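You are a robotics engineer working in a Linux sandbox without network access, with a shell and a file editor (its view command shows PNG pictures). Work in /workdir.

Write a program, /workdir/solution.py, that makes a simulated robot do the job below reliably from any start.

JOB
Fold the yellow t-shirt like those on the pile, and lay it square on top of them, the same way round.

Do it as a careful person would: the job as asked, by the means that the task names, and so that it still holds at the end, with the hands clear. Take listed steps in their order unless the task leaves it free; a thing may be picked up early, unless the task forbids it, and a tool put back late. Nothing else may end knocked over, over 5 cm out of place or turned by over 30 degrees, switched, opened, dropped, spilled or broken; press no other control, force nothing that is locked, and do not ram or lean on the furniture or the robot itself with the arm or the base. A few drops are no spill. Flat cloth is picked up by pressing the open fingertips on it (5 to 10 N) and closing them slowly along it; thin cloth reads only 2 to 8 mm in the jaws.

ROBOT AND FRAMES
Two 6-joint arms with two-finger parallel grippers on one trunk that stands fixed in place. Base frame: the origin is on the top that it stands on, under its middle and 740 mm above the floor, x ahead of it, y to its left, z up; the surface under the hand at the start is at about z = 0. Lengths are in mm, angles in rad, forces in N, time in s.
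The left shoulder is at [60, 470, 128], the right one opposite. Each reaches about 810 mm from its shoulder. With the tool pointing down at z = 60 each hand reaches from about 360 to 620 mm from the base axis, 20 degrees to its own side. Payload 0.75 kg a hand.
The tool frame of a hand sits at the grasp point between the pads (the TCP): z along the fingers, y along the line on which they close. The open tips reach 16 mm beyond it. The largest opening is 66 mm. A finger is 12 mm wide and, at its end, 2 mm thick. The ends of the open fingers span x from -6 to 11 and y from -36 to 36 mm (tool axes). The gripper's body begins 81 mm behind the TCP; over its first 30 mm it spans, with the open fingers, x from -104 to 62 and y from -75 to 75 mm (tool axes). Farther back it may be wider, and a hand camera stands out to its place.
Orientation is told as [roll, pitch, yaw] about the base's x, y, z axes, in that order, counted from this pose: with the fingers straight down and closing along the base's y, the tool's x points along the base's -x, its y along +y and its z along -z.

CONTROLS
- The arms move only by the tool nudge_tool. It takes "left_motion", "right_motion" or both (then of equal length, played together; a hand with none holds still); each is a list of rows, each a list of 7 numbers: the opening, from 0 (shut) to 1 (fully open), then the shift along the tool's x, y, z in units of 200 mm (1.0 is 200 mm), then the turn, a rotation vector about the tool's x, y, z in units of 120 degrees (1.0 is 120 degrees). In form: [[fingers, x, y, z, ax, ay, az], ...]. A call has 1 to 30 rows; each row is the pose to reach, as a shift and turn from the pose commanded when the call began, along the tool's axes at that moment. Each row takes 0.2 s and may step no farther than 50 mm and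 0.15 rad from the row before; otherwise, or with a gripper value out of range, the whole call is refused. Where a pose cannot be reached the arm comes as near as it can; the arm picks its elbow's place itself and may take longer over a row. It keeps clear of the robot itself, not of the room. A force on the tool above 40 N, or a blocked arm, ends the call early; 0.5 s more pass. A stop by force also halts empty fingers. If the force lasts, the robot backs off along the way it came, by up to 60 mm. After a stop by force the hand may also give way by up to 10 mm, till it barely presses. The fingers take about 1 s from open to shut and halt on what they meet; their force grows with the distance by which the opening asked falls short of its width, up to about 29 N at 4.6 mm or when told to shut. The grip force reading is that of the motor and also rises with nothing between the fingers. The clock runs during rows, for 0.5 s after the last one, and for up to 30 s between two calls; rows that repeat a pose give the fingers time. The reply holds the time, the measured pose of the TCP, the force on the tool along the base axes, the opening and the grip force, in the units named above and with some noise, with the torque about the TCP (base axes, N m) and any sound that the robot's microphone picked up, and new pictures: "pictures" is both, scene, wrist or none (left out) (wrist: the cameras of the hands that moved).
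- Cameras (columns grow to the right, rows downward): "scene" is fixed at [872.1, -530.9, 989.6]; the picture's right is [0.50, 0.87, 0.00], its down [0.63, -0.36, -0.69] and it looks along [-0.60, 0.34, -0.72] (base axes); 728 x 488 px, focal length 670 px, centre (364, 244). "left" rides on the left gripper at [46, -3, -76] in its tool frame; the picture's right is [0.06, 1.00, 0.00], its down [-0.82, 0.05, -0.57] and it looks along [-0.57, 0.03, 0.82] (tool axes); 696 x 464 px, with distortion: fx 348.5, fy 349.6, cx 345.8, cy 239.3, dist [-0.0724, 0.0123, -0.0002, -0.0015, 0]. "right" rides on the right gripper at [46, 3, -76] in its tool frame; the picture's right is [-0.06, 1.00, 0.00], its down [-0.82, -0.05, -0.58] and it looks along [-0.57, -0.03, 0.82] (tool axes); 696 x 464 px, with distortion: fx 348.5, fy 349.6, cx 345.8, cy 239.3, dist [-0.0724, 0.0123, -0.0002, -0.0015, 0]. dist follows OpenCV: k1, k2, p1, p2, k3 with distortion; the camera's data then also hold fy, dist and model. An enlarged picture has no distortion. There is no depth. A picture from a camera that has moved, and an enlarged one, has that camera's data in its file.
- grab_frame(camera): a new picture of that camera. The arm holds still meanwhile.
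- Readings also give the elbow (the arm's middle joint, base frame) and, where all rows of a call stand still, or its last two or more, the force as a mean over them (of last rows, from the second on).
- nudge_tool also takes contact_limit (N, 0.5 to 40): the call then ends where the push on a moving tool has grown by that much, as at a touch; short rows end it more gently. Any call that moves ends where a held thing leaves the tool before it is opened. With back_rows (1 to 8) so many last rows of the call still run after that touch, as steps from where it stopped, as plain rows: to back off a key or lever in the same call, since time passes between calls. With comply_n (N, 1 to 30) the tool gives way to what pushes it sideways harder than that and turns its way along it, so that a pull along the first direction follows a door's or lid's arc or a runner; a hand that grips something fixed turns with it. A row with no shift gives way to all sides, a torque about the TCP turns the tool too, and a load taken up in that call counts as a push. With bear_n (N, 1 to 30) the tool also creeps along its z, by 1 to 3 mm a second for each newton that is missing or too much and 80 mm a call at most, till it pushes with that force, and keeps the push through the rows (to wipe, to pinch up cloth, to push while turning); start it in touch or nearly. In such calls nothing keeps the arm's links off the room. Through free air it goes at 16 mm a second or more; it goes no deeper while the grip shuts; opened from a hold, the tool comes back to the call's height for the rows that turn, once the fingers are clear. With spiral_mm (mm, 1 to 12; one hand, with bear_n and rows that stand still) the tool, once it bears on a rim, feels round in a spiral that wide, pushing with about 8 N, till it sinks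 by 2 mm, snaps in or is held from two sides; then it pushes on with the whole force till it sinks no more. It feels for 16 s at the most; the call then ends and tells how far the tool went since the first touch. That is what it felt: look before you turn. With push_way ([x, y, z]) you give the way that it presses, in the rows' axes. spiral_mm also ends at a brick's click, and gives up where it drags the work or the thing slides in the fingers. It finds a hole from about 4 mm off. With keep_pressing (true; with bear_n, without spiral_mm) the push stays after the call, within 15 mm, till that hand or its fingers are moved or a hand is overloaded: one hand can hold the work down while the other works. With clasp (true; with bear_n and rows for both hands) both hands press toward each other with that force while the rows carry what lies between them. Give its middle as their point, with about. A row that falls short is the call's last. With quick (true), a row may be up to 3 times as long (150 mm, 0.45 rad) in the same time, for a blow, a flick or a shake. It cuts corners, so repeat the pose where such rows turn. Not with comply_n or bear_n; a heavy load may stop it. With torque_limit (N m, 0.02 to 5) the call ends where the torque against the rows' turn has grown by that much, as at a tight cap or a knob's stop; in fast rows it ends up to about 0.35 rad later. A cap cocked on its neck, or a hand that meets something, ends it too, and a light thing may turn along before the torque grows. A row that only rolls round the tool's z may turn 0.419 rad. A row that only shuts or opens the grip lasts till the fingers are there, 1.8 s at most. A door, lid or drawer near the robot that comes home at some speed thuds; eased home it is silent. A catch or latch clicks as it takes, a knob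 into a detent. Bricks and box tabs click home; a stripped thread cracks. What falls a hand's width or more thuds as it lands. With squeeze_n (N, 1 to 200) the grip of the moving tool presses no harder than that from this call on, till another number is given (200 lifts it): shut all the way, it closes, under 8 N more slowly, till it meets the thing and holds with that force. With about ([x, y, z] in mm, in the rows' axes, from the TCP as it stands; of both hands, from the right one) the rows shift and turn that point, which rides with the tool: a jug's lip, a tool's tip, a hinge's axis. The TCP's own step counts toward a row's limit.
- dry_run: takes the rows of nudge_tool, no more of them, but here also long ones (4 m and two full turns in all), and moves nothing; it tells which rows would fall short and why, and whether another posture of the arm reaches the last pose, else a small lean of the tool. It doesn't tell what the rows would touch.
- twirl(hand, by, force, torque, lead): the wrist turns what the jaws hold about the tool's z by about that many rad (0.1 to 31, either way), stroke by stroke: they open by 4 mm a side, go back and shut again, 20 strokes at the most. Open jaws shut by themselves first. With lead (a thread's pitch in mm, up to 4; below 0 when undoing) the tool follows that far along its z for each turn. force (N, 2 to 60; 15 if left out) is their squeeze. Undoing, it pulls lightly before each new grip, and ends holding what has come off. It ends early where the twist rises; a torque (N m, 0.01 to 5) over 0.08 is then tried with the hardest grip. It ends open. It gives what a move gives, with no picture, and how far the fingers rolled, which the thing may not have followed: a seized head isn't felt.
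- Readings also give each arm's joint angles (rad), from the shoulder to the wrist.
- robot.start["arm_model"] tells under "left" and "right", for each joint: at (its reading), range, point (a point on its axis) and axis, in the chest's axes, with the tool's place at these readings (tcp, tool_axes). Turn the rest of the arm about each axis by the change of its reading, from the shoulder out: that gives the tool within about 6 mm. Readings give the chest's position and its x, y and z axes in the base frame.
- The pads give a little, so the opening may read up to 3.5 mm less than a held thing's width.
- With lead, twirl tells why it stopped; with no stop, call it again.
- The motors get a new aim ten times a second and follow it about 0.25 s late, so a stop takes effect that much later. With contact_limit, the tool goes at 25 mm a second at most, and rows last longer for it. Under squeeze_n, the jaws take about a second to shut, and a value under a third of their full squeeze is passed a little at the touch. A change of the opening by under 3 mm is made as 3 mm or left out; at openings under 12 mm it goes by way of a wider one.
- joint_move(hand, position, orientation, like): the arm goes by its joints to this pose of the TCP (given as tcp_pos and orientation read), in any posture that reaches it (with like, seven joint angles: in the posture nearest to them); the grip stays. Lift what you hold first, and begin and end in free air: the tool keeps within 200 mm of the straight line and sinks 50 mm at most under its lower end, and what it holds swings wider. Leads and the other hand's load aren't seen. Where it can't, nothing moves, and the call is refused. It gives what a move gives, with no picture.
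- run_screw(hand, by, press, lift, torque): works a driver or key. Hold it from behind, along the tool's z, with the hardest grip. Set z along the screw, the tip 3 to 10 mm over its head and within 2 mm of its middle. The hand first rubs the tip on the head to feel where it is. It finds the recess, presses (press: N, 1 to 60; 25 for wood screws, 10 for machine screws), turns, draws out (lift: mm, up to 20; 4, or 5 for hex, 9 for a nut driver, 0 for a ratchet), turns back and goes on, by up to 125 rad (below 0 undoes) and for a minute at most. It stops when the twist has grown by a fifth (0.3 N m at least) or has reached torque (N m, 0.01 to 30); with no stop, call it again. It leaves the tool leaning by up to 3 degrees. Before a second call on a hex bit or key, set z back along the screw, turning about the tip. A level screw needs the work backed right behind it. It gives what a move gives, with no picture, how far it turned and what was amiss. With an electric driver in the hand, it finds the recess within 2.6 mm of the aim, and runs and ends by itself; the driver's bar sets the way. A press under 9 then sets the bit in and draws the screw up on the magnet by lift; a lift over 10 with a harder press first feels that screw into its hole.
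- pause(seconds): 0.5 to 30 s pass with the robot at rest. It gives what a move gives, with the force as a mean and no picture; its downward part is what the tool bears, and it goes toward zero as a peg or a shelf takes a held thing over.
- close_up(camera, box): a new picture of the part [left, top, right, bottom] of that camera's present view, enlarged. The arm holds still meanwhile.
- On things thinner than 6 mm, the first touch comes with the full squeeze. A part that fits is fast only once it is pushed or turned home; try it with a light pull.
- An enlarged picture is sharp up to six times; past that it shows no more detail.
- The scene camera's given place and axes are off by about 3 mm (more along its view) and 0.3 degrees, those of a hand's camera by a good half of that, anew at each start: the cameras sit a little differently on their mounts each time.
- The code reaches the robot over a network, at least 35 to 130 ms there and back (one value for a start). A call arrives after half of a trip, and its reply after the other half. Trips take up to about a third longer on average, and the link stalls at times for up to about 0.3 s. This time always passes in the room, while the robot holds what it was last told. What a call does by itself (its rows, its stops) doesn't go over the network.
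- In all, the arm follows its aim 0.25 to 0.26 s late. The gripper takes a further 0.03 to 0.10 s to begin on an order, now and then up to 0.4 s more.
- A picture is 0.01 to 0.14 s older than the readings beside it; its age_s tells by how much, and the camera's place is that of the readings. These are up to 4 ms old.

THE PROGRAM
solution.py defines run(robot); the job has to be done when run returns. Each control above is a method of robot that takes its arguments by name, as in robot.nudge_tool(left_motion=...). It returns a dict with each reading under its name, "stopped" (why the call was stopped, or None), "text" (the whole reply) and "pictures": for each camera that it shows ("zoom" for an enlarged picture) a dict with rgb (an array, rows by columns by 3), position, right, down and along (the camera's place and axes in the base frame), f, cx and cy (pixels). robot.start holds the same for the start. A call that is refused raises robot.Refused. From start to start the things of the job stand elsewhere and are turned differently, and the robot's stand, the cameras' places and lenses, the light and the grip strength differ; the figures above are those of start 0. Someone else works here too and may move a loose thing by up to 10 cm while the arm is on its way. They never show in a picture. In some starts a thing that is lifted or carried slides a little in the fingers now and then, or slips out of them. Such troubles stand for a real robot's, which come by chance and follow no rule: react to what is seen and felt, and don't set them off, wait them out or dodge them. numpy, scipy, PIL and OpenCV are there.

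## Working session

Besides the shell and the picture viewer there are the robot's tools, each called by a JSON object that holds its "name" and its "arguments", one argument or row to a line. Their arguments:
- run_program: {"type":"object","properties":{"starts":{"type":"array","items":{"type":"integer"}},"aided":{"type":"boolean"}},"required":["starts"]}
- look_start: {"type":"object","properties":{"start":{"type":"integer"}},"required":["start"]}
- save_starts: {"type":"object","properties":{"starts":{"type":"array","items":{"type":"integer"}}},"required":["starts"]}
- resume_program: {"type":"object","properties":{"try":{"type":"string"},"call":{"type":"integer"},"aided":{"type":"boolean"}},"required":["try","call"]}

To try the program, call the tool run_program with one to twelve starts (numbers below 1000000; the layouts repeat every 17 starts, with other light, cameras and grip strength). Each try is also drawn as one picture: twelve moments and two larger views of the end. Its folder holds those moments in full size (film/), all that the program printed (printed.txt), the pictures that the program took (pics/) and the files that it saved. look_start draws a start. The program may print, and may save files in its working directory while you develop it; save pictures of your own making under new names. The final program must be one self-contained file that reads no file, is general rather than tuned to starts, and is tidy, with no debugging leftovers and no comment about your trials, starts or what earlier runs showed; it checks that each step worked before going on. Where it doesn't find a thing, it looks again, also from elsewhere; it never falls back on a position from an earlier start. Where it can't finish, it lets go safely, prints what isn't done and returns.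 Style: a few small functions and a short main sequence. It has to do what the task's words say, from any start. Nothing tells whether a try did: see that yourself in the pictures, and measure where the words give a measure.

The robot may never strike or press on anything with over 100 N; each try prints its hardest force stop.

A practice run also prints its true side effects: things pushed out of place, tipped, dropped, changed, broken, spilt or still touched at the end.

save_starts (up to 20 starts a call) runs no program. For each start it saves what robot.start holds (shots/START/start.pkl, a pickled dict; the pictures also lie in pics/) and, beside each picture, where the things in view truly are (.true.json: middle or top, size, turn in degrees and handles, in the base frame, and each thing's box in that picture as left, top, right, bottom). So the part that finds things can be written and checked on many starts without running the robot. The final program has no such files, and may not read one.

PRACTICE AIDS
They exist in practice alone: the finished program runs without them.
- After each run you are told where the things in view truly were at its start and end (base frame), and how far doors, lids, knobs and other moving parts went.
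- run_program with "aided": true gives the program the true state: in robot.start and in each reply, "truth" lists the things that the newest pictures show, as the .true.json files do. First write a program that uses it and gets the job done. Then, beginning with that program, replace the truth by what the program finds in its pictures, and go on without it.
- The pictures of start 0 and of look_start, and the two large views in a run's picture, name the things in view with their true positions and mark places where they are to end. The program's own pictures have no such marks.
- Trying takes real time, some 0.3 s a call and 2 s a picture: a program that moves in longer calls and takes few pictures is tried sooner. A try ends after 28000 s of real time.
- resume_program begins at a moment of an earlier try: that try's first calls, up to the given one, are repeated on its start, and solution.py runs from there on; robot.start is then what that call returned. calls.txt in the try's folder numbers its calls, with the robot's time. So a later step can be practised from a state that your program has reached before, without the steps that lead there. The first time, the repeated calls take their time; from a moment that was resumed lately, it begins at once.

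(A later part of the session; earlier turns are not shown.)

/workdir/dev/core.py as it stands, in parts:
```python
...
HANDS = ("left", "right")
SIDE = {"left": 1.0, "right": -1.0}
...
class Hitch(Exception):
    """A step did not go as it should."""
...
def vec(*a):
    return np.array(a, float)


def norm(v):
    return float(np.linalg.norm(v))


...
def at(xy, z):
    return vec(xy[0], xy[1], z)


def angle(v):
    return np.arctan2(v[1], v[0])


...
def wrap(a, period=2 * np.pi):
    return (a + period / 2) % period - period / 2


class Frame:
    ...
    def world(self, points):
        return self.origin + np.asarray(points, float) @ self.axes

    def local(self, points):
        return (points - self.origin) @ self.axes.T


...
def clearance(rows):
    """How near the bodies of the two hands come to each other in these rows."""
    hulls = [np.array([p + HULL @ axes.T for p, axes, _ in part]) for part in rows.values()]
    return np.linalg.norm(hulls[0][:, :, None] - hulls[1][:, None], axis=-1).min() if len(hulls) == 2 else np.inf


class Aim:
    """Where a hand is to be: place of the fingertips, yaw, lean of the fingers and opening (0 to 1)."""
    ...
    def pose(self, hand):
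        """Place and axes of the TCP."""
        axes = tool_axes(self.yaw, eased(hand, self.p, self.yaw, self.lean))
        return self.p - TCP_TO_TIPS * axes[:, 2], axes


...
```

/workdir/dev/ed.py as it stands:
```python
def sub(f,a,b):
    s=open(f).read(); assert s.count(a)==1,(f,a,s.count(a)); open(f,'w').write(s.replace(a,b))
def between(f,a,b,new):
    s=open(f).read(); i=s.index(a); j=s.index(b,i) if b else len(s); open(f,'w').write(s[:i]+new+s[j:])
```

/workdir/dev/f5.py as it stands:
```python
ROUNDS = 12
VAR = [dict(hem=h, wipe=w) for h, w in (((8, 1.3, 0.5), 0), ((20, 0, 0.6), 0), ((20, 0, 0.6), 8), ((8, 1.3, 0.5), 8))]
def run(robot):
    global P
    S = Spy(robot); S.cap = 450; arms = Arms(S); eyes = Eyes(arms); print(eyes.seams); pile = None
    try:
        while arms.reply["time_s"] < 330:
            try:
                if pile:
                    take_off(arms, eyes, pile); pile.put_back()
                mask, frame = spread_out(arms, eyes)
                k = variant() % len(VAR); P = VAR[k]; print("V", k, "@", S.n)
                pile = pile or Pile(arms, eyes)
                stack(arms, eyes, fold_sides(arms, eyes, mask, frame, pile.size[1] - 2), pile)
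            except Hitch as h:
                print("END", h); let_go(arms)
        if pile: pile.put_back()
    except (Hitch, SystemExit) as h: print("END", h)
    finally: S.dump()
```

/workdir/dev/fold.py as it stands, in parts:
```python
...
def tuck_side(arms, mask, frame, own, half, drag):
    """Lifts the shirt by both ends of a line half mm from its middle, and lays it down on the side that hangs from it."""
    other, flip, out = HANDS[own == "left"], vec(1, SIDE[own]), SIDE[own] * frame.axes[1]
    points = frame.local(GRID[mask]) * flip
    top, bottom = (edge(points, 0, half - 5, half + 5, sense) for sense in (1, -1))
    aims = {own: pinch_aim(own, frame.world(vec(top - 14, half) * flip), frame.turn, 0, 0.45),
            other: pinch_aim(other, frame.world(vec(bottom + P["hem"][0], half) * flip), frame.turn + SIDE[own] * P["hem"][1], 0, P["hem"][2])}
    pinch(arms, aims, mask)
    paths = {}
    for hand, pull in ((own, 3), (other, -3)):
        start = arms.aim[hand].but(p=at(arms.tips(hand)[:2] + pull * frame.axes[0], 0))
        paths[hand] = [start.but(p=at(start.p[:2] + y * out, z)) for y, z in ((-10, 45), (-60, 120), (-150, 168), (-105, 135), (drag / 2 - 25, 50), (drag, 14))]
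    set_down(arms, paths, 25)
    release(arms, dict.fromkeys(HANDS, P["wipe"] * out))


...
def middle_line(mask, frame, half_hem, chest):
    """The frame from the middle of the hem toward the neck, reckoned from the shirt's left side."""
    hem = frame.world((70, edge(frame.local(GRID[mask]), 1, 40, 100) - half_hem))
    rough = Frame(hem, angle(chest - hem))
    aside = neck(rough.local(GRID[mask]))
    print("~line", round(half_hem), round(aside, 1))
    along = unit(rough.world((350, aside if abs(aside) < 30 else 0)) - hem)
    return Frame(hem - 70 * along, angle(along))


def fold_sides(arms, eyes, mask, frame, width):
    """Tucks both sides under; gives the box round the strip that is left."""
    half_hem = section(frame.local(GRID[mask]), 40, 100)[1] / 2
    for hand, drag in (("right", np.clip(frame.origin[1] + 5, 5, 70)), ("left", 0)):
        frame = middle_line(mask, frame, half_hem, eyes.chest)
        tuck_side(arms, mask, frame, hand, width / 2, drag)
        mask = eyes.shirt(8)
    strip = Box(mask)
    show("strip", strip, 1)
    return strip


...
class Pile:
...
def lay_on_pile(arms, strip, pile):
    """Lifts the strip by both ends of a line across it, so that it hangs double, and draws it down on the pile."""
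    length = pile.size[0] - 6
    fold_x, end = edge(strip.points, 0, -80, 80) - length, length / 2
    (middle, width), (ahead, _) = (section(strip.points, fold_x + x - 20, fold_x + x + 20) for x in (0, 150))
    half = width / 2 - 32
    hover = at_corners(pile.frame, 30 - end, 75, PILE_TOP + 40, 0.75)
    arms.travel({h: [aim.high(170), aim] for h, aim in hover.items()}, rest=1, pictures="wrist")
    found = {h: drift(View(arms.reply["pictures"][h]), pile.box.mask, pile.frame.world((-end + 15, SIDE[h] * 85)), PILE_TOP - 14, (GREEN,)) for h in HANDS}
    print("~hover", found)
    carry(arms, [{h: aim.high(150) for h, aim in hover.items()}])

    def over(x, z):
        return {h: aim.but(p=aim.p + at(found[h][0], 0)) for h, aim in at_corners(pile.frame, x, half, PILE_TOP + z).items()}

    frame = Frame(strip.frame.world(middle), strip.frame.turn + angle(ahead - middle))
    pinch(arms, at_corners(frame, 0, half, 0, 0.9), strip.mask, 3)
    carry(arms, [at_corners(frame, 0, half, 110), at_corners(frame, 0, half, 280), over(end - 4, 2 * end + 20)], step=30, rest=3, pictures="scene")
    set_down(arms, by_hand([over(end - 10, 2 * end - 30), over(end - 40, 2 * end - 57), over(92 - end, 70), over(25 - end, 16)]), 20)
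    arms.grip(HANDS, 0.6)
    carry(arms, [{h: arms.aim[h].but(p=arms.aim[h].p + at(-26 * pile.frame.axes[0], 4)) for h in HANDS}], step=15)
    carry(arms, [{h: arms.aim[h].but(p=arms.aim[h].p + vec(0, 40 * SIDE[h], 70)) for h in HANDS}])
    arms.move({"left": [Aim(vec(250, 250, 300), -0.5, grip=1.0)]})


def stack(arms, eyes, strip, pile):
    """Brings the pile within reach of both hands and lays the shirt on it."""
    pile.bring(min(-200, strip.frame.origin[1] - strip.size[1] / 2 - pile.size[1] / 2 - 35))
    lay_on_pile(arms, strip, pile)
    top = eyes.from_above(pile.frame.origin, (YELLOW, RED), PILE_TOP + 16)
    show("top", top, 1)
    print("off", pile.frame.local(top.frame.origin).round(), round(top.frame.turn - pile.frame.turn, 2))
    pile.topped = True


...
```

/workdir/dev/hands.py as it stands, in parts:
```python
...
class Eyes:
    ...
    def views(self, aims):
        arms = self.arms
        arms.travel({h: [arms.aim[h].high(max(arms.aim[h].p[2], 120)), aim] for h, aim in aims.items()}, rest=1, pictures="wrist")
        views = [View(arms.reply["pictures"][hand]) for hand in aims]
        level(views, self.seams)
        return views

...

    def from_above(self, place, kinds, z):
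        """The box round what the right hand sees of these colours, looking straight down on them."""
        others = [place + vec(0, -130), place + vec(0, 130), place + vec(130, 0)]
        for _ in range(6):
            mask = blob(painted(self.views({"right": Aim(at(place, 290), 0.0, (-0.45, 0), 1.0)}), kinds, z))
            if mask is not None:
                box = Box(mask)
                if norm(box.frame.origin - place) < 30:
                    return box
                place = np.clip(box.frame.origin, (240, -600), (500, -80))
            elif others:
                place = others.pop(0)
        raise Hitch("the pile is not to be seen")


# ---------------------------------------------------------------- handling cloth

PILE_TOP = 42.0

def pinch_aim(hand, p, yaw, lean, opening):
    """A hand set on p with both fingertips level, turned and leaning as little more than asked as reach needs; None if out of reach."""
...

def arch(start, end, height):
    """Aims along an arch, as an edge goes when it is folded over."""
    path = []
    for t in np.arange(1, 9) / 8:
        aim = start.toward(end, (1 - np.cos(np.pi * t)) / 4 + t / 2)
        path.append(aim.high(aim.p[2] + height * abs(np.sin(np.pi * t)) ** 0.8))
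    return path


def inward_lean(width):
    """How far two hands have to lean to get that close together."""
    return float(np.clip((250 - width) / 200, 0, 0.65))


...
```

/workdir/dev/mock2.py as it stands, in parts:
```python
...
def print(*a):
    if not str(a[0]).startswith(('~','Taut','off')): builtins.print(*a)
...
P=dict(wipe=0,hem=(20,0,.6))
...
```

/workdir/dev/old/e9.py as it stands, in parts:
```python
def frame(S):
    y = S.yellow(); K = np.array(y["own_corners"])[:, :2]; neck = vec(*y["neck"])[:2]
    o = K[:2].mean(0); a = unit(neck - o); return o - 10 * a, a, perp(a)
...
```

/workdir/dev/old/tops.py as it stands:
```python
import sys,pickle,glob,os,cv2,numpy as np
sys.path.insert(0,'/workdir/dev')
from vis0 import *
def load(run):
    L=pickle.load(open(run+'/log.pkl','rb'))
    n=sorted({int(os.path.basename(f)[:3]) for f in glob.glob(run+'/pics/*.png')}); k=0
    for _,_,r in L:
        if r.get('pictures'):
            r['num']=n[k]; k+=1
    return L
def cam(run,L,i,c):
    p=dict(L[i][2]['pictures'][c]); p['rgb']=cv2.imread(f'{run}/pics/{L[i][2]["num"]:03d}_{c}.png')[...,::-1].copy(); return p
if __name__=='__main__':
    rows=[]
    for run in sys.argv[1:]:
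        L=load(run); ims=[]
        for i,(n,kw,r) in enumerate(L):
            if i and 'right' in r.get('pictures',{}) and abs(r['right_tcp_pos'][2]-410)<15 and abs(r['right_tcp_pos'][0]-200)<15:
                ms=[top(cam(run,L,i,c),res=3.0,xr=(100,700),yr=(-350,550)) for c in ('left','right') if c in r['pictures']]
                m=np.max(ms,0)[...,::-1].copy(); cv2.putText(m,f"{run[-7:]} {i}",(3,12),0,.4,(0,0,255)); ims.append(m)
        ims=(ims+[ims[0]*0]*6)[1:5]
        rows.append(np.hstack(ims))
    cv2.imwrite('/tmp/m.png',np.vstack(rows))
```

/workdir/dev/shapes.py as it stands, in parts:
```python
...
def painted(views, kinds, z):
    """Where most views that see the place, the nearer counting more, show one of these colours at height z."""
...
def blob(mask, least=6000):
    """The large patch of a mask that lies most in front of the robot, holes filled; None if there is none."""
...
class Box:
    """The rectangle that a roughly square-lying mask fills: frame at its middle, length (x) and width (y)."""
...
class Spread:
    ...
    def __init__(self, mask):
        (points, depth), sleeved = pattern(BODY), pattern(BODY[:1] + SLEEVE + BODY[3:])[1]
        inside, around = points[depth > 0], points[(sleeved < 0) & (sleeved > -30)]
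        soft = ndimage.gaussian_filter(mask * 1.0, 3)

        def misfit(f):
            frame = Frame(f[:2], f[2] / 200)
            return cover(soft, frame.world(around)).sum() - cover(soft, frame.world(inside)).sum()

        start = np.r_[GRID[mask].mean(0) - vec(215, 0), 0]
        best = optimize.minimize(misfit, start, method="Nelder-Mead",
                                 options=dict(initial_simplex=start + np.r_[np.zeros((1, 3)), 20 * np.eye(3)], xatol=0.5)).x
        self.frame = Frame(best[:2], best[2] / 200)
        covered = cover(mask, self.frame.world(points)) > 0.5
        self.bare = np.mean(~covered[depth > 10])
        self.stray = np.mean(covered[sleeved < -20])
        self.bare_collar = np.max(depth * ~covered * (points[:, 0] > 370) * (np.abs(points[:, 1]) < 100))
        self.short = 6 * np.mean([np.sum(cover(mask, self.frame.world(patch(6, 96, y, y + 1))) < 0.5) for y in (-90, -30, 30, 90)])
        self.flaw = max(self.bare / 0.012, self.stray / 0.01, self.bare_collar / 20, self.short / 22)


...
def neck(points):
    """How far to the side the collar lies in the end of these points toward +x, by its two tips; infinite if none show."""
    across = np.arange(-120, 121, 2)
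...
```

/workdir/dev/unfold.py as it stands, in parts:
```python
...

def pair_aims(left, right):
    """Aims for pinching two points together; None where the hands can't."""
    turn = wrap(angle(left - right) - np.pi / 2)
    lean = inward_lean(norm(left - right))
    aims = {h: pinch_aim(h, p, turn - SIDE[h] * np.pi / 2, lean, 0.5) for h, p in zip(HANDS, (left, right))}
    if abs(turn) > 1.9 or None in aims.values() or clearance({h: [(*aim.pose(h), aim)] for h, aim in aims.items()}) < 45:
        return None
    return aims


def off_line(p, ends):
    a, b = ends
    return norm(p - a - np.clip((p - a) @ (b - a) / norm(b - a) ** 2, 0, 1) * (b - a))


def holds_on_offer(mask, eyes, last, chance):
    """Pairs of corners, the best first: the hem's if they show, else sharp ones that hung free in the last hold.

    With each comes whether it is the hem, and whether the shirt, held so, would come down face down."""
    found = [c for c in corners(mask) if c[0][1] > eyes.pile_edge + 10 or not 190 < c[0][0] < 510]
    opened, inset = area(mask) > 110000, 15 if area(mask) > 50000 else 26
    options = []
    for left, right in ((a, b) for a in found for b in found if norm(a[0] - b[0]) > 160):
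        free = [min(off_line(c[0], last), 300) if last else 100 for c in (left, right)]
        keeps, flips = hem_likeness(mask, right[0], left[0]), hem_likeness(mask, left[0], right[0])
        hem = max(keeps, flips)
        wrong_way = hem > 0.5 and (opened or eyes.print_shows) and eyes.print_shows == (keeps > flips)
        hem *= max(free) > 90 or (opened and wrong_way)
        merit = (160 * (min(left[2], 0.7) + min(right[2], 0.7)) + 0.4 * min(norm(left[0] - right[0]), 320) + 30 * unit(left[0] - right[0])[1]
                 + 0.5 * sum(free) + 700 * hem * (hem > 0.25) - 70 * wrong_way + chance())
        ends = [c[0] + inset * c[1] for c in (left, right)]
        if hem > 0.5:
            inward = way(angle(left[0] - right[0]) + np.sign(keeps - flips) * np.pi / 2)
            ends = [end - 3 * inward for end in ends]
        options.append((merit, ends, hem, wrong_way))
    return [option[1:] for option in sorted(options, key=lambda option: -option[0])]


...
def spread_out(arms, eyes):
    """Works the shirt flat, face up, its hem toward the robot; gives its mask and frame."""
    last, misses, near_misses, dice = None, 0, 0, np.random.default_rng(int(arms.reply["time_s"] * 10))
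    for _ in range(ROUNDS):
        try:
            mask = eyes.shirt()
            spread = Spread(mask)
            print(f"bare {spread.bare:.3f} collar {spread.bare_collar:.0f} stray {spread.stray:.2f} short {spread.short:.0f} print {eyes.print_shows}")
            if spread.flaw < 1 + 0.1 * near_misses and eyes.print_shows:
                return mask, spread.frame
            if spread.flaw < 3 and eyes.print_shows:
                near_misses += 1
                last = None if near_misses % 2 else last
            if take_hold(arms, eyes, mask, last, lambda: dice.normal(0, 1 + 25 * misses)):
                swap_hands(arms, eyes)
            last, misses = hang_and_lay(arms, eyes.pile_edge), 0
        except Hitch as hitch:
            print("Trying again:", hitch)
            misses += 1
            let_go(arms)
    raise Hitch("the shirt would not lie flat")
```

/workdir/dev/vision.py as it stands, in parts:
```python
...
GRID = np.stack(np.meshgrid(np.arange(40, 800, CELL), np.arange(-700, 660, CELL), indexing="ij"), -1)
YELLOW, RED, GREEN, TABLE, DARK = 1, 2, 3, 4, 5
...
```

```bash
cd /workdir/dev; cat toptruth.py tops.py sum.py mock2.py look.py; ls ../runs/039_start300 | head -20; python3 - <<'E'
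import pickle
L=pickle.load(open('/workdir/runs/039_start300/log.pkl','rb'))
for n,kw,r in L[::-1]:
    if r.get('truth') and any('yellow' in y['name'] for y in r['truth']) and any('green' in y['name'] or 'pile' in y['name'] for y in r['truth']):
        for y in r['truth']: print(y)
        break
E
```

```text
"""toptruth.py RUN: the true state at each 'top' look, in the pile's frame"""
exec(open('/workdir/dev/look.py').read())
import re
for d in sorted(glob.glob(f'/workdir/runs/{sys.argv[1]}_start*')):
    L=load(d); n=0
    for l in open(d+'/log.txt'):
        if re.match(r'\d+ ',l): n=int(l.split()[0])
        if l.startswith('## top'):
            y=truth(L,n); g=[t for r in L[:n+1] for t in r[2].get('truth',[]) if 'green' in t['name']][-1]
            F=Frame(g['centre'][:2],np.radians(g['yaw']+90)); f=lambda p:F.local(np.array(p)[...,:2]).round().astype(int).tolist()
            print(d[-3:],n,'corn',f(y['corners']),'neck',f(y['neck']),int(y['neck'][2]),'top',int(y['top_z']),'hem',f(y['own_corners'][:2]),re.sub(r'top \[.*?\]','',l[3:].strip()))
"""tops.py run... : hang picture, top view, film end"""
exec(open('/workdir/dev/look.py').read())
ims=[]
for run in sys.argv[1:]:
    L=load(run); a=aboves(L); h=[i for i,(n,kw,r) in enumerate(L) if i and kw.get('pictures')=='scene']
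    p=cv2.imread(L[h[-1]][2]['pictures']['scene']['file']); ims.append(cv2.resize(p[60:330,150:420],(340,340),interpolation=cv2.INTER_CUBIC))
    m=cv2.resize(above(run,a[-1],L,z=65),(340,340)); cv2.putText(m,f"{run} top {truth(L,a[-1])['top_z']:.0f}",(3,14),0,.5,(0,0,0),1,cv2.LINE_AA); ims.append(m)
    b=cv2.imread(sorted(glob.glob(f'/workdir/runs/{run}/film/*'))[-1]); ims.append(cv2.resize(b[110:300,290:480],(340,340),interpolation=cv2.INTER_CUBIC))
    print(run,[l.strip() for l in open(f'/workdir/runs/{run}/log.txt') if l.startswith(('## top','## {','## END'))])
sheet(ims,3)
"""sum.py RUN [starts]: one line per start"""
import sys,glob,re,os
for d in sorted(glob.glob(f'/workdir/runs/{sys.argv[1]}_start*'),key=lambda d:int(d.split('start')[-1])):
    s=d.split('start')[-1]
    if sys.argv[2:] and s not in sys.argv[2:]: continue
    out=[]; n=0
    for l in open(d+'/log.txt'):
        if re.match(r'\d+ ',l): n=int(l.split()[0]); continue
        if not l.startswith('## ') or l[3] in '~[': continue
        l=l[3:].strip()
        m=re.match(r'bare (\S+) collar (\d+) stray (\S+) short (\d+) print (.)',l)
        if m: f=max(float(m[1])/.012,int(m[2])/20,float(m[3])/.01,int(m[4])/22); out.append(f"|{f:.1f}"*(f<5)+"|"*(f>=5)+"p"*(m[5]=='T')); continue
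        l=re.sub(r'Taking.*likeness (\d)\.(\d)\d',r'h\1\2',l); l=re.sub(r'Taut at (\d+) mm',r'T\1',l); l=l.replace('Trying again: ',f'!{n}:').replace('END ',f'END{n}:').replace('miss left','mL').replace('miss right','mR')
        l=re.sub(r'stopped in row \d+ \((.).*?\): the (force|held|arm).*',r'\2-\1',l); l=re.sub(r'(strip|parcel|top) \[.*?\] ',r'\1',l); l=re.sub(r'\.(?=[ \]])','',l); l=re.sub(r' +',' ',l).replace('[ ','[').replace(' @ ','@')
        out.append(l[:48])
    print(s+':',' '.join(out).replace('| ','|').replace(' T','T'))
"""kinematic check of the motion primitives, without pictures"""
import sys,os,pickle,builtins
for _f in ('core','vision','shapes','hands','unfold','fold','mock'): exec(open(f'/workdir/dev/{_f}.py').read())
def print(*a):
    if not str(a[0]).startswith(('~','Taut','off')): builtins.print(*a)
drift=lambda *a:(vec(0,0),1.0); View=lambda p:None
_r=Mock.reply
def _reply(s):
    r=_r(s); r['pictures']={h:None for h in HANDS}
    for h in HANDS: r[h+'_wrist_force']=[0,0,8]
    return r
Mock.reply=_reply
def fresh(name):
    print('--',name); L=pickle.load(open('/workdir/runs/019_start9/log.pkl','rb')); M=Mock(L[-1][2]); A=Arms(M); home(A); return A
def shape(frame,half):
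    m=np.zeros(GRID.shape[:2],np.uint8); P=frame.world(half+[(x,-y) for x,y in half[::-1]]); cv2.fillPoly(m,[((P-GRID[0,0])/CELL)[:,::-1].astype(np.int32)],1); return m>0
def home(A): A.travel({h:[A.aim[h].high(max(A.aim[h].p[2],120)),Aim(vec(230,200*SIDE[h],395),-.25*SIDE[h],(-.15,0),1.)] for h in HANDS})
P=dict(wipe=0,hem=(20,0,.6))
_pa=pinch
def pinch(A,aims,*a):
    if 'v' in sys.argv[1]: print({h:(x.p.round().tolist(),round(float(x.yaw),2),x.lean.round(2).tolist()) if x else None for h,x in aims.items()})
    return _pa(A,aims,*a)
if 'f' in sys.argv[1]:
  for o in ((185,15),(170,65),(205,30)):
    A=fresh(f'fold {o}'); F=Frame(o,0); m=shape(F,BODY[:1]+SLEEVE+BODY[3:])
    tuck_side(A,m,F,'right',96,o[1]+5); home(A)
    F=Frame((o[0],0),0); tuck_side(A,shape(F,BODY),F,'left',96,8); home(A)
if 'p' in sys.argv[1]:
  for p in ((321,-485),(371,-485),(371,-335),(321,-285)):
    A=fresh(f'pile {p}'); B=lambda o,l=106:Box(shape(Frame(o,0),[(l,89),(-l,89)]))
    class E:
        pile_edge=p[1]+95; first=True; n=0
        def from_above(s,q,*a):
            q=p if s.first else q; s.first=False; A.move({'right':[A.aim['right'].high(max(120,A.aim['right'].p[2])),Aim(at(q,290),0.,(-.45,0),1.)]}); return B(q)
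        def shirt(s,z): home(A); s.n+=1; return B((p[0],-200) if s.n==1 else (300,200)).mask
    show=lambda *a:0; e=E(); Q=Pile(A,e); stack(A,e,B((400,0),210),Q); take_off(A,e,Q); Q.put_back()
if 'u' in sys.argv[1]:
  M=shape(Frame((200,0),0),BODY)
  for l,r,e in (((260,-70),(260,-220),-390),((380,130),(330,0),-190),((170,150),(170,-150),-240),((200,-60),(490,-60),-240),((490,-40),(200,-60),-240),((610,150),(610,-150),-390),((600,250),(550,-230),-240),((600,200),(500,60),-240)):
    A=fresh(f'hold {l} {r}'); a=pair_aims(vec(*l),vec(*r))
    if not a: print('no aims'); continue
    pinch(A,a,M); hang_and_lay(A,e); home(A)
  A=fresh('swap'); pinch(A,pair_aims(vec(560,150),vec(560,-150)),M)
  class E:
    def shirt(s): home(A); return shape(Frame((350,-90),np.pi/2),BODY)
  swap_hands(A,E()); hang_and_lay(A,-240)
exec(open('/workdir/dev/off.py').read())
def surveys(L): return [i for i,(n,kw,r) in enumerate(L) if i and kw.get('pictures')=='wrist' and len(r['pictures'])==2 and r['left_tcp_pos'][2]>300]
def aboves(L): return [i for i,(n,kw,r) in enumerate(L) if i and kw.get('pictures')=='wrist' and len(r['pictures'])==1 and r['right_tcp_pos'][2]>230 and 'right' in r['pictures']]
def above(run,i,L,z=55,res=1.0,half=160):
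    v=views(run,i,L)[0]; p=vec(*L[i][2]['right_tcp_pos']); G=grid(p[0]-half-8,p[0]+half-8,p[1]-half,p[1]+half,res); n=int(2*half/res)
    return v.plan(v.rgb,z,cv2.INTER_LINEAR,G)[:n,:n,::-1].copy()
calls.txt
film
film.png
log.pkl
log.txt
pics
printed.txt
solution.py
{'name': 'yellow t-shirt', 'centre': [334.0, 12.0, 8.0], 'corners': [[542.0, 78.0, 0.0], [191.0, 201.0, 15.0], [183.0, -175.0, 14.0], [457.0, -101.0, 10.0]], 'top_z': 37.0, 'own_corners': [[347.0, 173.0, 21.0], [290.0, 149.0, 2.0], [186.0, -163.0, 22.0], [537.0, 61.0, 8.0]], 'lies_open': 0.7, 'neck': [401.0, -142.0, 5.0]}
{'name': 'folded green t-shirt', 'centre': [375.0, -482.0, 31.0], 'size': [189.0, 229.0, 21.0], 'yaw': -94.0, 'tilt': 0, 'foot_top_z': [21.0, 42.0]}
{'name': 'folded white t-shirt', 'centre': [373.0, -491.0, 10.0], 'size': [189.0, 229.0, 21.0], 'yaw': -97.0, 'tilt': 0, 'foot_top_z': [-2.0, 22.0]}
```

```bash
cd /workdir/dev; cat > /tmp/e.py <<'E'
from ed import *
# --- hands
between('hands.py','    def from_above(','\n\n# ---------------------------------------------------------------- handling','''    def from_above(self, place, kinds, z):
        """The box round what the right hand sees of these colours, looking straight down on them."""
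        others = [place + vec(0, -130), place + vec(0, 130), place + vec(130, 0)]
        for _ in range(6):
            mask = blob(painted(self.views({"right": Aim(at(place - vec(50, 0), 330), 0.0, (-0.35, 0), 1.0)}), kinds, z))
            if mask is not None:
                box = Box(mask)
                if norm(box.frame.origin - place) < 30:
                    return box
                place = np.clip(box.frame.origin, (240, -600), (500, -80))
            elif others:
                place = others.pop(0)
        raise Hitch("the pile is not to be seen")
''')
between('hands.py','def arch(','def inward_lean','')
# --- unfold
between('unfold.py','def pair_aims(','def off_line','''def pair_aims(left, right):
    """Aims for pinching two points together; None where the hands can't."""
    turn = wrap(angle(left - right) - np.pi / 2)
    for lean in inward_lean(norm(left - right)) + vec(0, 0.12, 0.25):
        aims = {h: pinch_aim(h, p, turn - SIDE[h] * np.pi / 2, lean, 0.5) for h, p in zip(HANDS, (left, right))}
        if abs(turn) > 1.9 or None in aims.values():
            return None
        if clearance({h: [(*aim.pose(h), aim)] for h, aim in aims.items()}) > 45:
            return aims
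    return None


''')
sub('unfold.py','''        hem = max(keeps, flips)
''','''        hem = max(keeps, flips)
        if opened and eyes.print_shows and off_line(eyes.chest, (left[0], right[0])) < 190:
            hem *= 0.3
''')
sub('unfold.py','''    for _ in range(ROUNDS):''','''    for done in range(ROUNDS):''')
sub('unfold.py','1 + 25 * misses','1 + 25 * misses + 6 * max(done - 6, 0)')
sub('unfold.py','''            if spread.flaw < 1 + 0.1 * near_misses and eyes.print_shows:''','''            if spread.flaw < 1 + 0.1 * near_misses and eyes.print_shows and abs(spread.neck) < 35:''')
sub('unfold.py','''print {eyes.print_shows}")''','''print {eyes.print_shows} neck {spread.neck:.0f}")''')
sub('shapes.py','''        self.flaw = max(''','''        self.neck = neck(self.frame.local(GRID[mask]))
        self.flaw = max(''')
# --- fold
sub('fold.py','''frame.world(vec(bottom + P["hem"][0], half) * flip), frame.turn + SIDE[own] * P["hem"][1], 0, P["hem"][2])}''','''frame.world(vec(bottom + 8, half) * flip), frame.turn + SIDE[own] * 1.3, 0, 0.5)}''')
sub('fold.py','''((-10, 45), (-60, 120), (-150, 168), (-105, 135), (drag / 2 - 25, 50), (drag, 14))''','''((-10, 45), (-60, 120), (-150, 165), (-115, 85), (-75, 42), (drag - 15, 24), (drag, 14))''')
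sub('fold.py','aside if abs(aside) < 30 else 0','aside if abs(aside) < 60 else 0')
sub('fold.py','("left", 0)):','("left", P["drag"])):')
sub('fold.py','length = pile.size[0] - 6','length = pile.size[0] + 8')
sub('fold.py','''- length, length / 2
''','''- length, pile.size[0] / 2
''')
sub('fold.py','over(25 - end, 16)','over(18 - end, 16)')
sub('fold.py','(YELLOW, RED), PILE_TOP + 16)','(YELLOW, RED), PILE_TOP + 11)')
sub('f5.py','pile.size[1] - 2','pile.size[1] - 20')
sub('f5.py','''VAR = [dict(hem=h, wipe=w) for h, w in (((8, 1.3, 0.5), 0), ((20, 0, 0.6), 0), ((20, 0, 0.6), 8), ((8, 1.3, 0.5), 8))]''','''VAR = [dict(drag=d, wipe=w) for d, w in ((0, 0), (8, 0), (0, 8))]''')
sub('mock2.py','P=dict(wipe=0,hem=(20,0,.6))','P=dict(wipe=0,drag=0)')
sub('mock2.py','Aim(at(q,290),0.,(-.45,0),1.)','Aim(at(q-vec(50,0),330),0.,(-.35,0),1.)')
sub('mock2.py',"'right',96,","'right',84,")
sub('mock2.py',"'left',96,","'left',84,")
E
PYTHONPATH=. python3 /tmp/e.py && python3 mock2.py fpu 2>&1 | tail -40
```

```text
-- fold (185, 15)
-- fold (170, 65)
call 5 right jump 12 [559. 117. 163.] [0.91, 1.0, 0.85, -2.58, 0.34, -2.94]
-- fold (205, 30)
-- pile (321, -485)
-- pile (371, -485)
-- pile (371, -335)
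-- pile (321, -285)
-- hold (260, -70) (260, -220)
-- hold (380, 130) (330, 0)
-- hold (170, 150) (170, -150)
-- hold (200, -60) (490, -60)
-- hold (490, -40) (200, -60)
call 4 left low 1 [480. -41.  17.] [-1.06, 1.13, 0.54, 0.67, 1.21, 1.85]
call 5 left low 0 [480. -41.   2.] [-1.06, 1.15, 0.56, 0.68, 1.18, 1.83]
call 6 near 3 [484.  -9. 129.] [213. -74. 131.]
-- hold (610, 150) (610, -150)
-- hold (600, 250) (550, -230)
-- hold (600, 200) (500, 60)
-- swap
call 10 near 2 [469. -62. 158.] [ 203. -108.  162.]
```

```bash
cd /workdir/dev; rm -rf lock; mkdir lock; ./b.sh core.py vision.py shapes.py hands.py unfold.py fold.py dbg.py variant.py f5.py
```

```text
built
```

{"name": "run_program", "arguments": {
  "starts": [400,401,402,403,404,405,406,407,408,409,410,411],
  "aided": true
}}

```text
start 400: the program ran to its end; ended at 381 s after 141 calls; force stops 0; side effects: none; picture: runs/040_start400/film.png
truly, at the start (base frame, mm): yellow t-shirt middle [260.0, 65.0, 22.0], its own corners (two of the hem, then the upper outer ends) [[217.0, 30.0, 3.0], [263.0, 72.0, 2.0], [308.0, 14.0, 1.0], [189.0, 166.0, 2.0]], the middle of its top edge [296.0, 111.0, 2.0], 22% lying open; folded green t-shirt middle [321.0, -335.0, 31.0], turned -89.0 degrees; folded white t-shirt middle [320.0, -343.0, 10.0], turned -91.0 degrees
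truly, at the end (base frame, mm): yellow t-shirt middle [303.0, -342.0, 55.0], its own corners (two of the hem, then the upper outer ends) [[356.0, -257.0, 43.0], [364.0, -449.0, 25.0], [375.0, -331.0, 50.0], [386.0, -355.0, 58.0]], the middle of its top edge [421.0, -355.0, 43.0], 31% lying open; folded green t-shirt middle [320.0, -333.0, 31.0], turned -87.0 degrees; folded white t-shirt middle [321.0, -337.0, 10.0], turned -89.0 degrees

start 401: the program ran to its end; ended at 451 s after 161 calls; force stops 0; side effects: none; picture: runs/040_start401/film.png
truly, at the start (base frame, mm): yellow t-shirt middle [296.0, -108.0, 22.0], its own corners (two of the hem, then the upper outer ends) [[258.0, -149.0, 3.0], [297.0, -101.0, 2.0], [349.0, -152.0, 1.0], [211.0, -19.0, 2.0]], the middle of its top edge [324.0, -58.0, 2.0], 22% lying open; folded green t-shirt middle [321.0, -435.0, 31.0], turned -89.0 degrees; folded white t-shirt middle [320.0, -443.0, 10.0], turned -91.0 degrees
truly, at the end (base frame, mm): yellow t-shirt middle [397.0, 15.0, 7.0], its own corners (two of the hem, then the upper outer ends) [[186.0, 129.0, 15.0], [192.0, -131.0, 10.0], [488.0, 35.0, 1.0], [500.0, 167.0, 1.0]], the middle of its top edge [592.0, 11.0, 8.0], 73% lying open; wicker basket middle [590.0, 430.0, 35.0], turned -6.0 degrees

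start 402: the program ran to its end; ended at 455 s after 168 calls; force stops 0; side effects: child tee is still touched; picture: runs/040_start402/film.png
truly, at the start (base frame, mm): yellow t-shirt middle [339.0, -167.0, 22.0], its own corners (two of the hem, then the upper outer ends) [[305.0, -211.0, 3.0], [340.0, -160.0, 2.0], [397.0, -207.0, 1.0], [247.0, -85.0, 2.0]], the middle of its top edge [364.0, -115.0, 2.0], 21% lying open; folded green t-shirt middle [371.0, -485.0, 31.0], turned -89.0 degrees; folded white t-shirt middle [370.0, -493.0, 10.0], turned -91.0 degrees
truly, at the end (base frame, mm): yellow t-shirt middle [425.0, -4.0, 348.0], its own corners (two of the hem, then the upper outer ends) [[371.0, 126.0, 178.0], [415.0, -86.0, 119.0], [424.0, -117.0, 307.0], [417.0, 156.0, 476.0]], the middle of its top edge [401.0, -77.0, 461.0], 15% lying open

start 403: the program ran to its end; ended at 452 s after 161 calls; force stops 0; side effects: none; picture: runs/040_start403/film.png
truly, at the start (base frame, mm): yellow t-shirt middle [381.0, -156.0, 22.0], its own corners (two of the hem, then the upper outer ends) [[336.0, -189.0, 3.0], [384.0, -149.0, 2.0], [425.0, -210.0, 1.0], [314.0, -52.0, 2.0]], the middle of its top edge [419.0, -112.0, 2.0], 22% lying open; folded green t-shirt middle [371.0, -485.0, 31.0], turned -89.0 degrees
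truly, at the end (base frame, mm): yellow t-shirt middle [409.0, 18.0, 6.0], its own corners (two of the hem, then the upper outer ends) [[186.0, 157.0, 8.0], [186.0, -123.0, 5.0], [484.0, -130.0, 1.0], [554.0, 167.0, 18.0]], the middle of its top edge [603.0, 36.0, 10.0], 86% lying open

start 404: the program ran to its end; ended at 367 s after 130 calls; force stops 1, the hardest at 40 N; side effects: none; picture: runs/040_start404/film.png
truly, at the start (base frame, mm): yellow t-shirt middle [367.0, -168.0, 22.0], its own corners (two of the hem, then the upper outer ends) [[326.0, -206.0, 3.0], [369.0, -161.0, 2.0], [417.0, -217.0, 1.0], [289.0, -73.0, 2.0]], the middle of its top edge [399.0, -121.0, 2.0], 21% lying open; folded green t-shirt middle [321.0, -485.0, 31.0], turned -89.0 degrees; folded white t-shirt middle [320.0, -493.0, 10.0], turned -91.0 degrees
truly, at the end (base frame, mm): yellow t-shirt middle [299.0, -479.0, 53.0], its own corners (two of the hem, then the upper outer ends) [[390.0, -419.0, 46.0], [337.0, -607.0, 25.0], [351.0, -510.0, 52.0], [354.0, -482.0, 47.0]], the middle of its top edge [418.0, -471.0, 43.0], 32% lying open; folded green t-shirt middle [319.0, -486.0, 31.0], turned -94.0 degrees; folded white t-shirt middle [325.0, -473.0, 10.0], turned -92.0 degrees

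start 405: the program ran to its end; ended at 334 s after 136 calls; force stops 0; side effects: none; picture: runs/040_start405/film.png
truly, at the start (base frame, mm): yellow t-shirt middle [329.0, -153.0, 22.0], its own corners (two of the hem, then the upper outer ends) [[278.0, -175.0, 3.0], [334.0, -148.0, 2.0], [360.0, -216.0, 1.0], [289.0, -37.0, 2.0]], the middle of its top edge [376.0, -119.0, 2.0], 22% lying open; folded green t-shirt middle [321.0, -485.0, 31.0], turned -89.0 degrees; folded white t-shirt middle [320.0, -493.0, 10.0], turned -91.0 degrees
truly, at the end (base frame, mm): yellow t-shirt middle [392.0, 28.0, 7.0], its own corners (two of the hem, then the upper outer ends) [[166.0, 120.0, 2.0], [178.0, -62.0, 7.0], [525.0, -138.0, 9.0], [486.0, 192.0, 5.0]], the middle of its top edge [574.0, 18.0, 2.0], 79% lying open

start 406: the program ran to its end; ended at 452 s after 163 calls; force stops 0; side effects: child tee is still touched; picture: runs/040_start406/film.png
truly, at the start (base frame, mm): yellow t-shirt middle [313.0, 64.0, 22.0], its own corners (two of the hem, then the upper outer ends) [[261.0, 43.0, 3.0], [318.0, 69.0, 2.0], [342.0, 0.0, 1.0], [276.0, 181.0, 2.0]], the middle of its top edge [361.0, 96.0, 2.0], 22% lying open; folded green t-shirt middle [321.0, -335.0, 31.0], turned -89.0 degrees; folded white t-shirt middle [320.0, -343.0, 10.0], turned -91.0 degrees
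truly, at the end (base frame, mm): yellow t-shirt middle [349.0, 6.0, 6.0], its own corners (two of the hem, then the upper outer ends) [[182.0, 138.0, 26.0], [176.0, -99.0, 19.0], [450.0, -140.0, 1.0], [468.0, 200.0, 3.0]], the middle of its top edge [540.0, -1.0, 2.0], 82% lying open; folded green t-shirt middle [333.0, -332.0, 31.0], turned -86.0 degrees; folded white t-shirt middle [334.0, -335.0, 10.0], turned -88.0 degrees

start 407: the program ran to its end; ended at 425 s after 169 calls; force stops 0; side effects: none; picture: runs/040_start407/film.png
truly, at the start (base frame, mm): yellow t-shirt middle [386.0, -5.0, 22.0], its own corners (two of the hem, then the upper outer ends) [[334.0, -25.0, 3.0], [391.0, 0.0, 2.0], [415.0, -69.0, 1.0], [350.0, 112.0, 2.0]], the middle of its top edge [434.0, 27.0, 2.0], 22% lying open; folded green t-shirt middle [321.0, -335.0, 31.0], turned -89.0 degrees; folded white t-shirt middle [320.0, -343.0, 10.0], turned -91.0 degrees
truly, at the end (base frame, mm): yellow t-shirt middle [366.0, -8.0, 7.0], its own corners (two of the hem, then the upper outer ends) [[212.0, 154.0, 12.0], [258.0, -121.0, 25.0], [473.0, -212.0, 5.0], [469.0, 200.0, 8.0]], the middle of its top edge [546.0, -24.0, 2.0], 78% lying open

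start 408: the program ran to its end; ended at 451 s after 163 calls; force stops 0; side effects: none; picture: runs/040_start408/film.png
truly, at the start (base frame, mm): yellow t-shirt middle [262.0, -155.0, 22.0], its own corners (two of the hem, then the upper outer ends) [[236.0, -204.0, 3.0], [261.0, -148.0, 2.0], [325.0, -184.0, 1.0], [156.0, -91.0, 2.0]], the middle of its top edge [276.0, -99.0, 2.0], 22% lying open; folded green t-shirt middle [321.0, -485.0, 31.0], turned -89.0 degrees; wicker basket middle [590.0, 380.0, 35.0], turned -6.0 degrees
truly, at the end (base frame, mm): yellow t-shirt middle [375.0, -14.0, 10.0], its own corners (two of the hem, then the upper outer ends) [[521.0, 1.0, 2.0], [453.0, 88.0, 4.0], [195.0, 115.0, 17.0], [455.0, -157.0, 1.0]], the middle of its top edge [220.0, -112.0, 11.0], 69% lying open; folded white t-shirt middle [336.0, -470.0, 10.0], turned -88.0 degrees; folded green t-shirt middle [334.0, -479.0, 31.0], turned -88.0 degrees

start 409: the program ran to its end; ended at 408 s after 151 calls; force stops 2, the hardest at 40 N; side effects: none; picture: runs/040_start409/film.png
truly, at the start (base frame, mm): yellow t-shirt middle [349.0, 70.0, 22.0], its own corners (two of the hem, then the upper outer ends) [[330.0, 18.0, 3.0], [348.0, 77.0, 2.0], [416.0, 49.0, 1.0], [237.0, 121.0, 2.0]], the middle of its top edge [357.0, 127.0, 2.0], 22% lying open; folded green t-shirt middle [371.0, -285.0, 31.0], turned -89.0 degrees; folded white t-shirt middle [370.0, -293.0, 10.0], turned -91.0 degrees
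truly, at the end (base frame, mm): yellow t-shirt middle [373.0, 10.0, 6.0], its own corners (two of the hem, then the upper outer ends) [[186.0, 195.0, 10.0], [205.0, -85.0, 4.0], [432.0, -136.0, 1.0], [515.0, 206.0, 12.0]], the middle of its top edge [565.0, -8.0, 3.0], 84% lying open; folded green t-shirt middle [371.0, -285.0, 31.0], turned -89.0 degrees; folded white t-shirt middle [370.0, -293.0, 10.0], turned -91.0 degrees

start 410: the program ran to its end; ended at 451 s after 170 calls; force stops 1, the hardest at 40 N; side effects: child tee is still touched; picture: runs/040_start410/film.png
truly, at the start (base frame, mm): yellow t-shirt middle [309.0, -148.0, 22.0], its own corners (two of the hem, then the upper outer ends) [[260.0, -174.0, 3.0], [313.0, -142.0, 2.0], [346.0, -208.0, 1.0], [258.0, -36.0, 2.0]], the middle of its top edge [353.0, -110.0, 2.0], 22% lying open; wicker basket middle [590.0, 380.0, 35.0], turned -6.0 degrees; folded green t-shirt middle [321.0, -485.0, 31.0], turned -89.0 degrees; folded white t-shirt middle [320.0, -493.0, 10.0], turned -91.0 degrees
truly, at the end (base frame, mm): yellow t-shirt middle [367.0, -6.0, 13.0], its own corners (two of the hem, then the upper outer ends) [[223.0, -9.0, 7.0], [203.0, 44.0, 26.0], [414.0, 17.0, 4.0], [514.0, -63.0, 36.0]], the middle of its top edge [477.0, 9.0, 5.0], 55% lying open; folded white t-shirt middle [319.0, -486.0, 10.0], turned -98.0 degrees; folded green t-shirt middle [316.0, -481.0, 31.0], turned -96.0 degrees; wicker basket middle [590.0, 380.0, 35.0], turned -6.0 degrees

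start 411: the program ran to its end; ended at 450 s after 173 calls; force stops 0; side effects: none; picture: runs/040_start411/film.png
truly, at the start (base frame, mm): yellow t-shirt middle [286.0, -7.0, 22.0], its own corners (two of the hem, then the upper outer ends) [[253.0, -51.0, 3.0], [287.0, 0.0, 2.0], [344.0, -47.0, 1.0], [194.0, 74.0, 2.0]], the middle of its top edge [310.0, 45.0, 2.0], 22% lying open; folded green t-shirt middle [321.0, -335.0, 31.0], turned -89.0 degrees; folded white t-shirt middle [320.0, -343.0, 10.0], turned -91.0 degrees
truly, at the end (base frame, mm): yellow t-shirt middle [293.0, -335.0, 57.0], its own corners (two of the hem, then the upper outer ends) [[346.0, -264.0, 56.0], [316.0, -436.0, 47.0], [344.0, -389.0, 46.0], [349.0, -342.0, 45.0]], the middle of its top edge [410.0, -327.0, 43.0], 32% lying open; folded green t-shirt middle [317.0, -332.0, 31.0], turned -94.0 degrees; folded white t-shirt middle [317.0, -341.0, 10.0], turned -96.0 degrees
```

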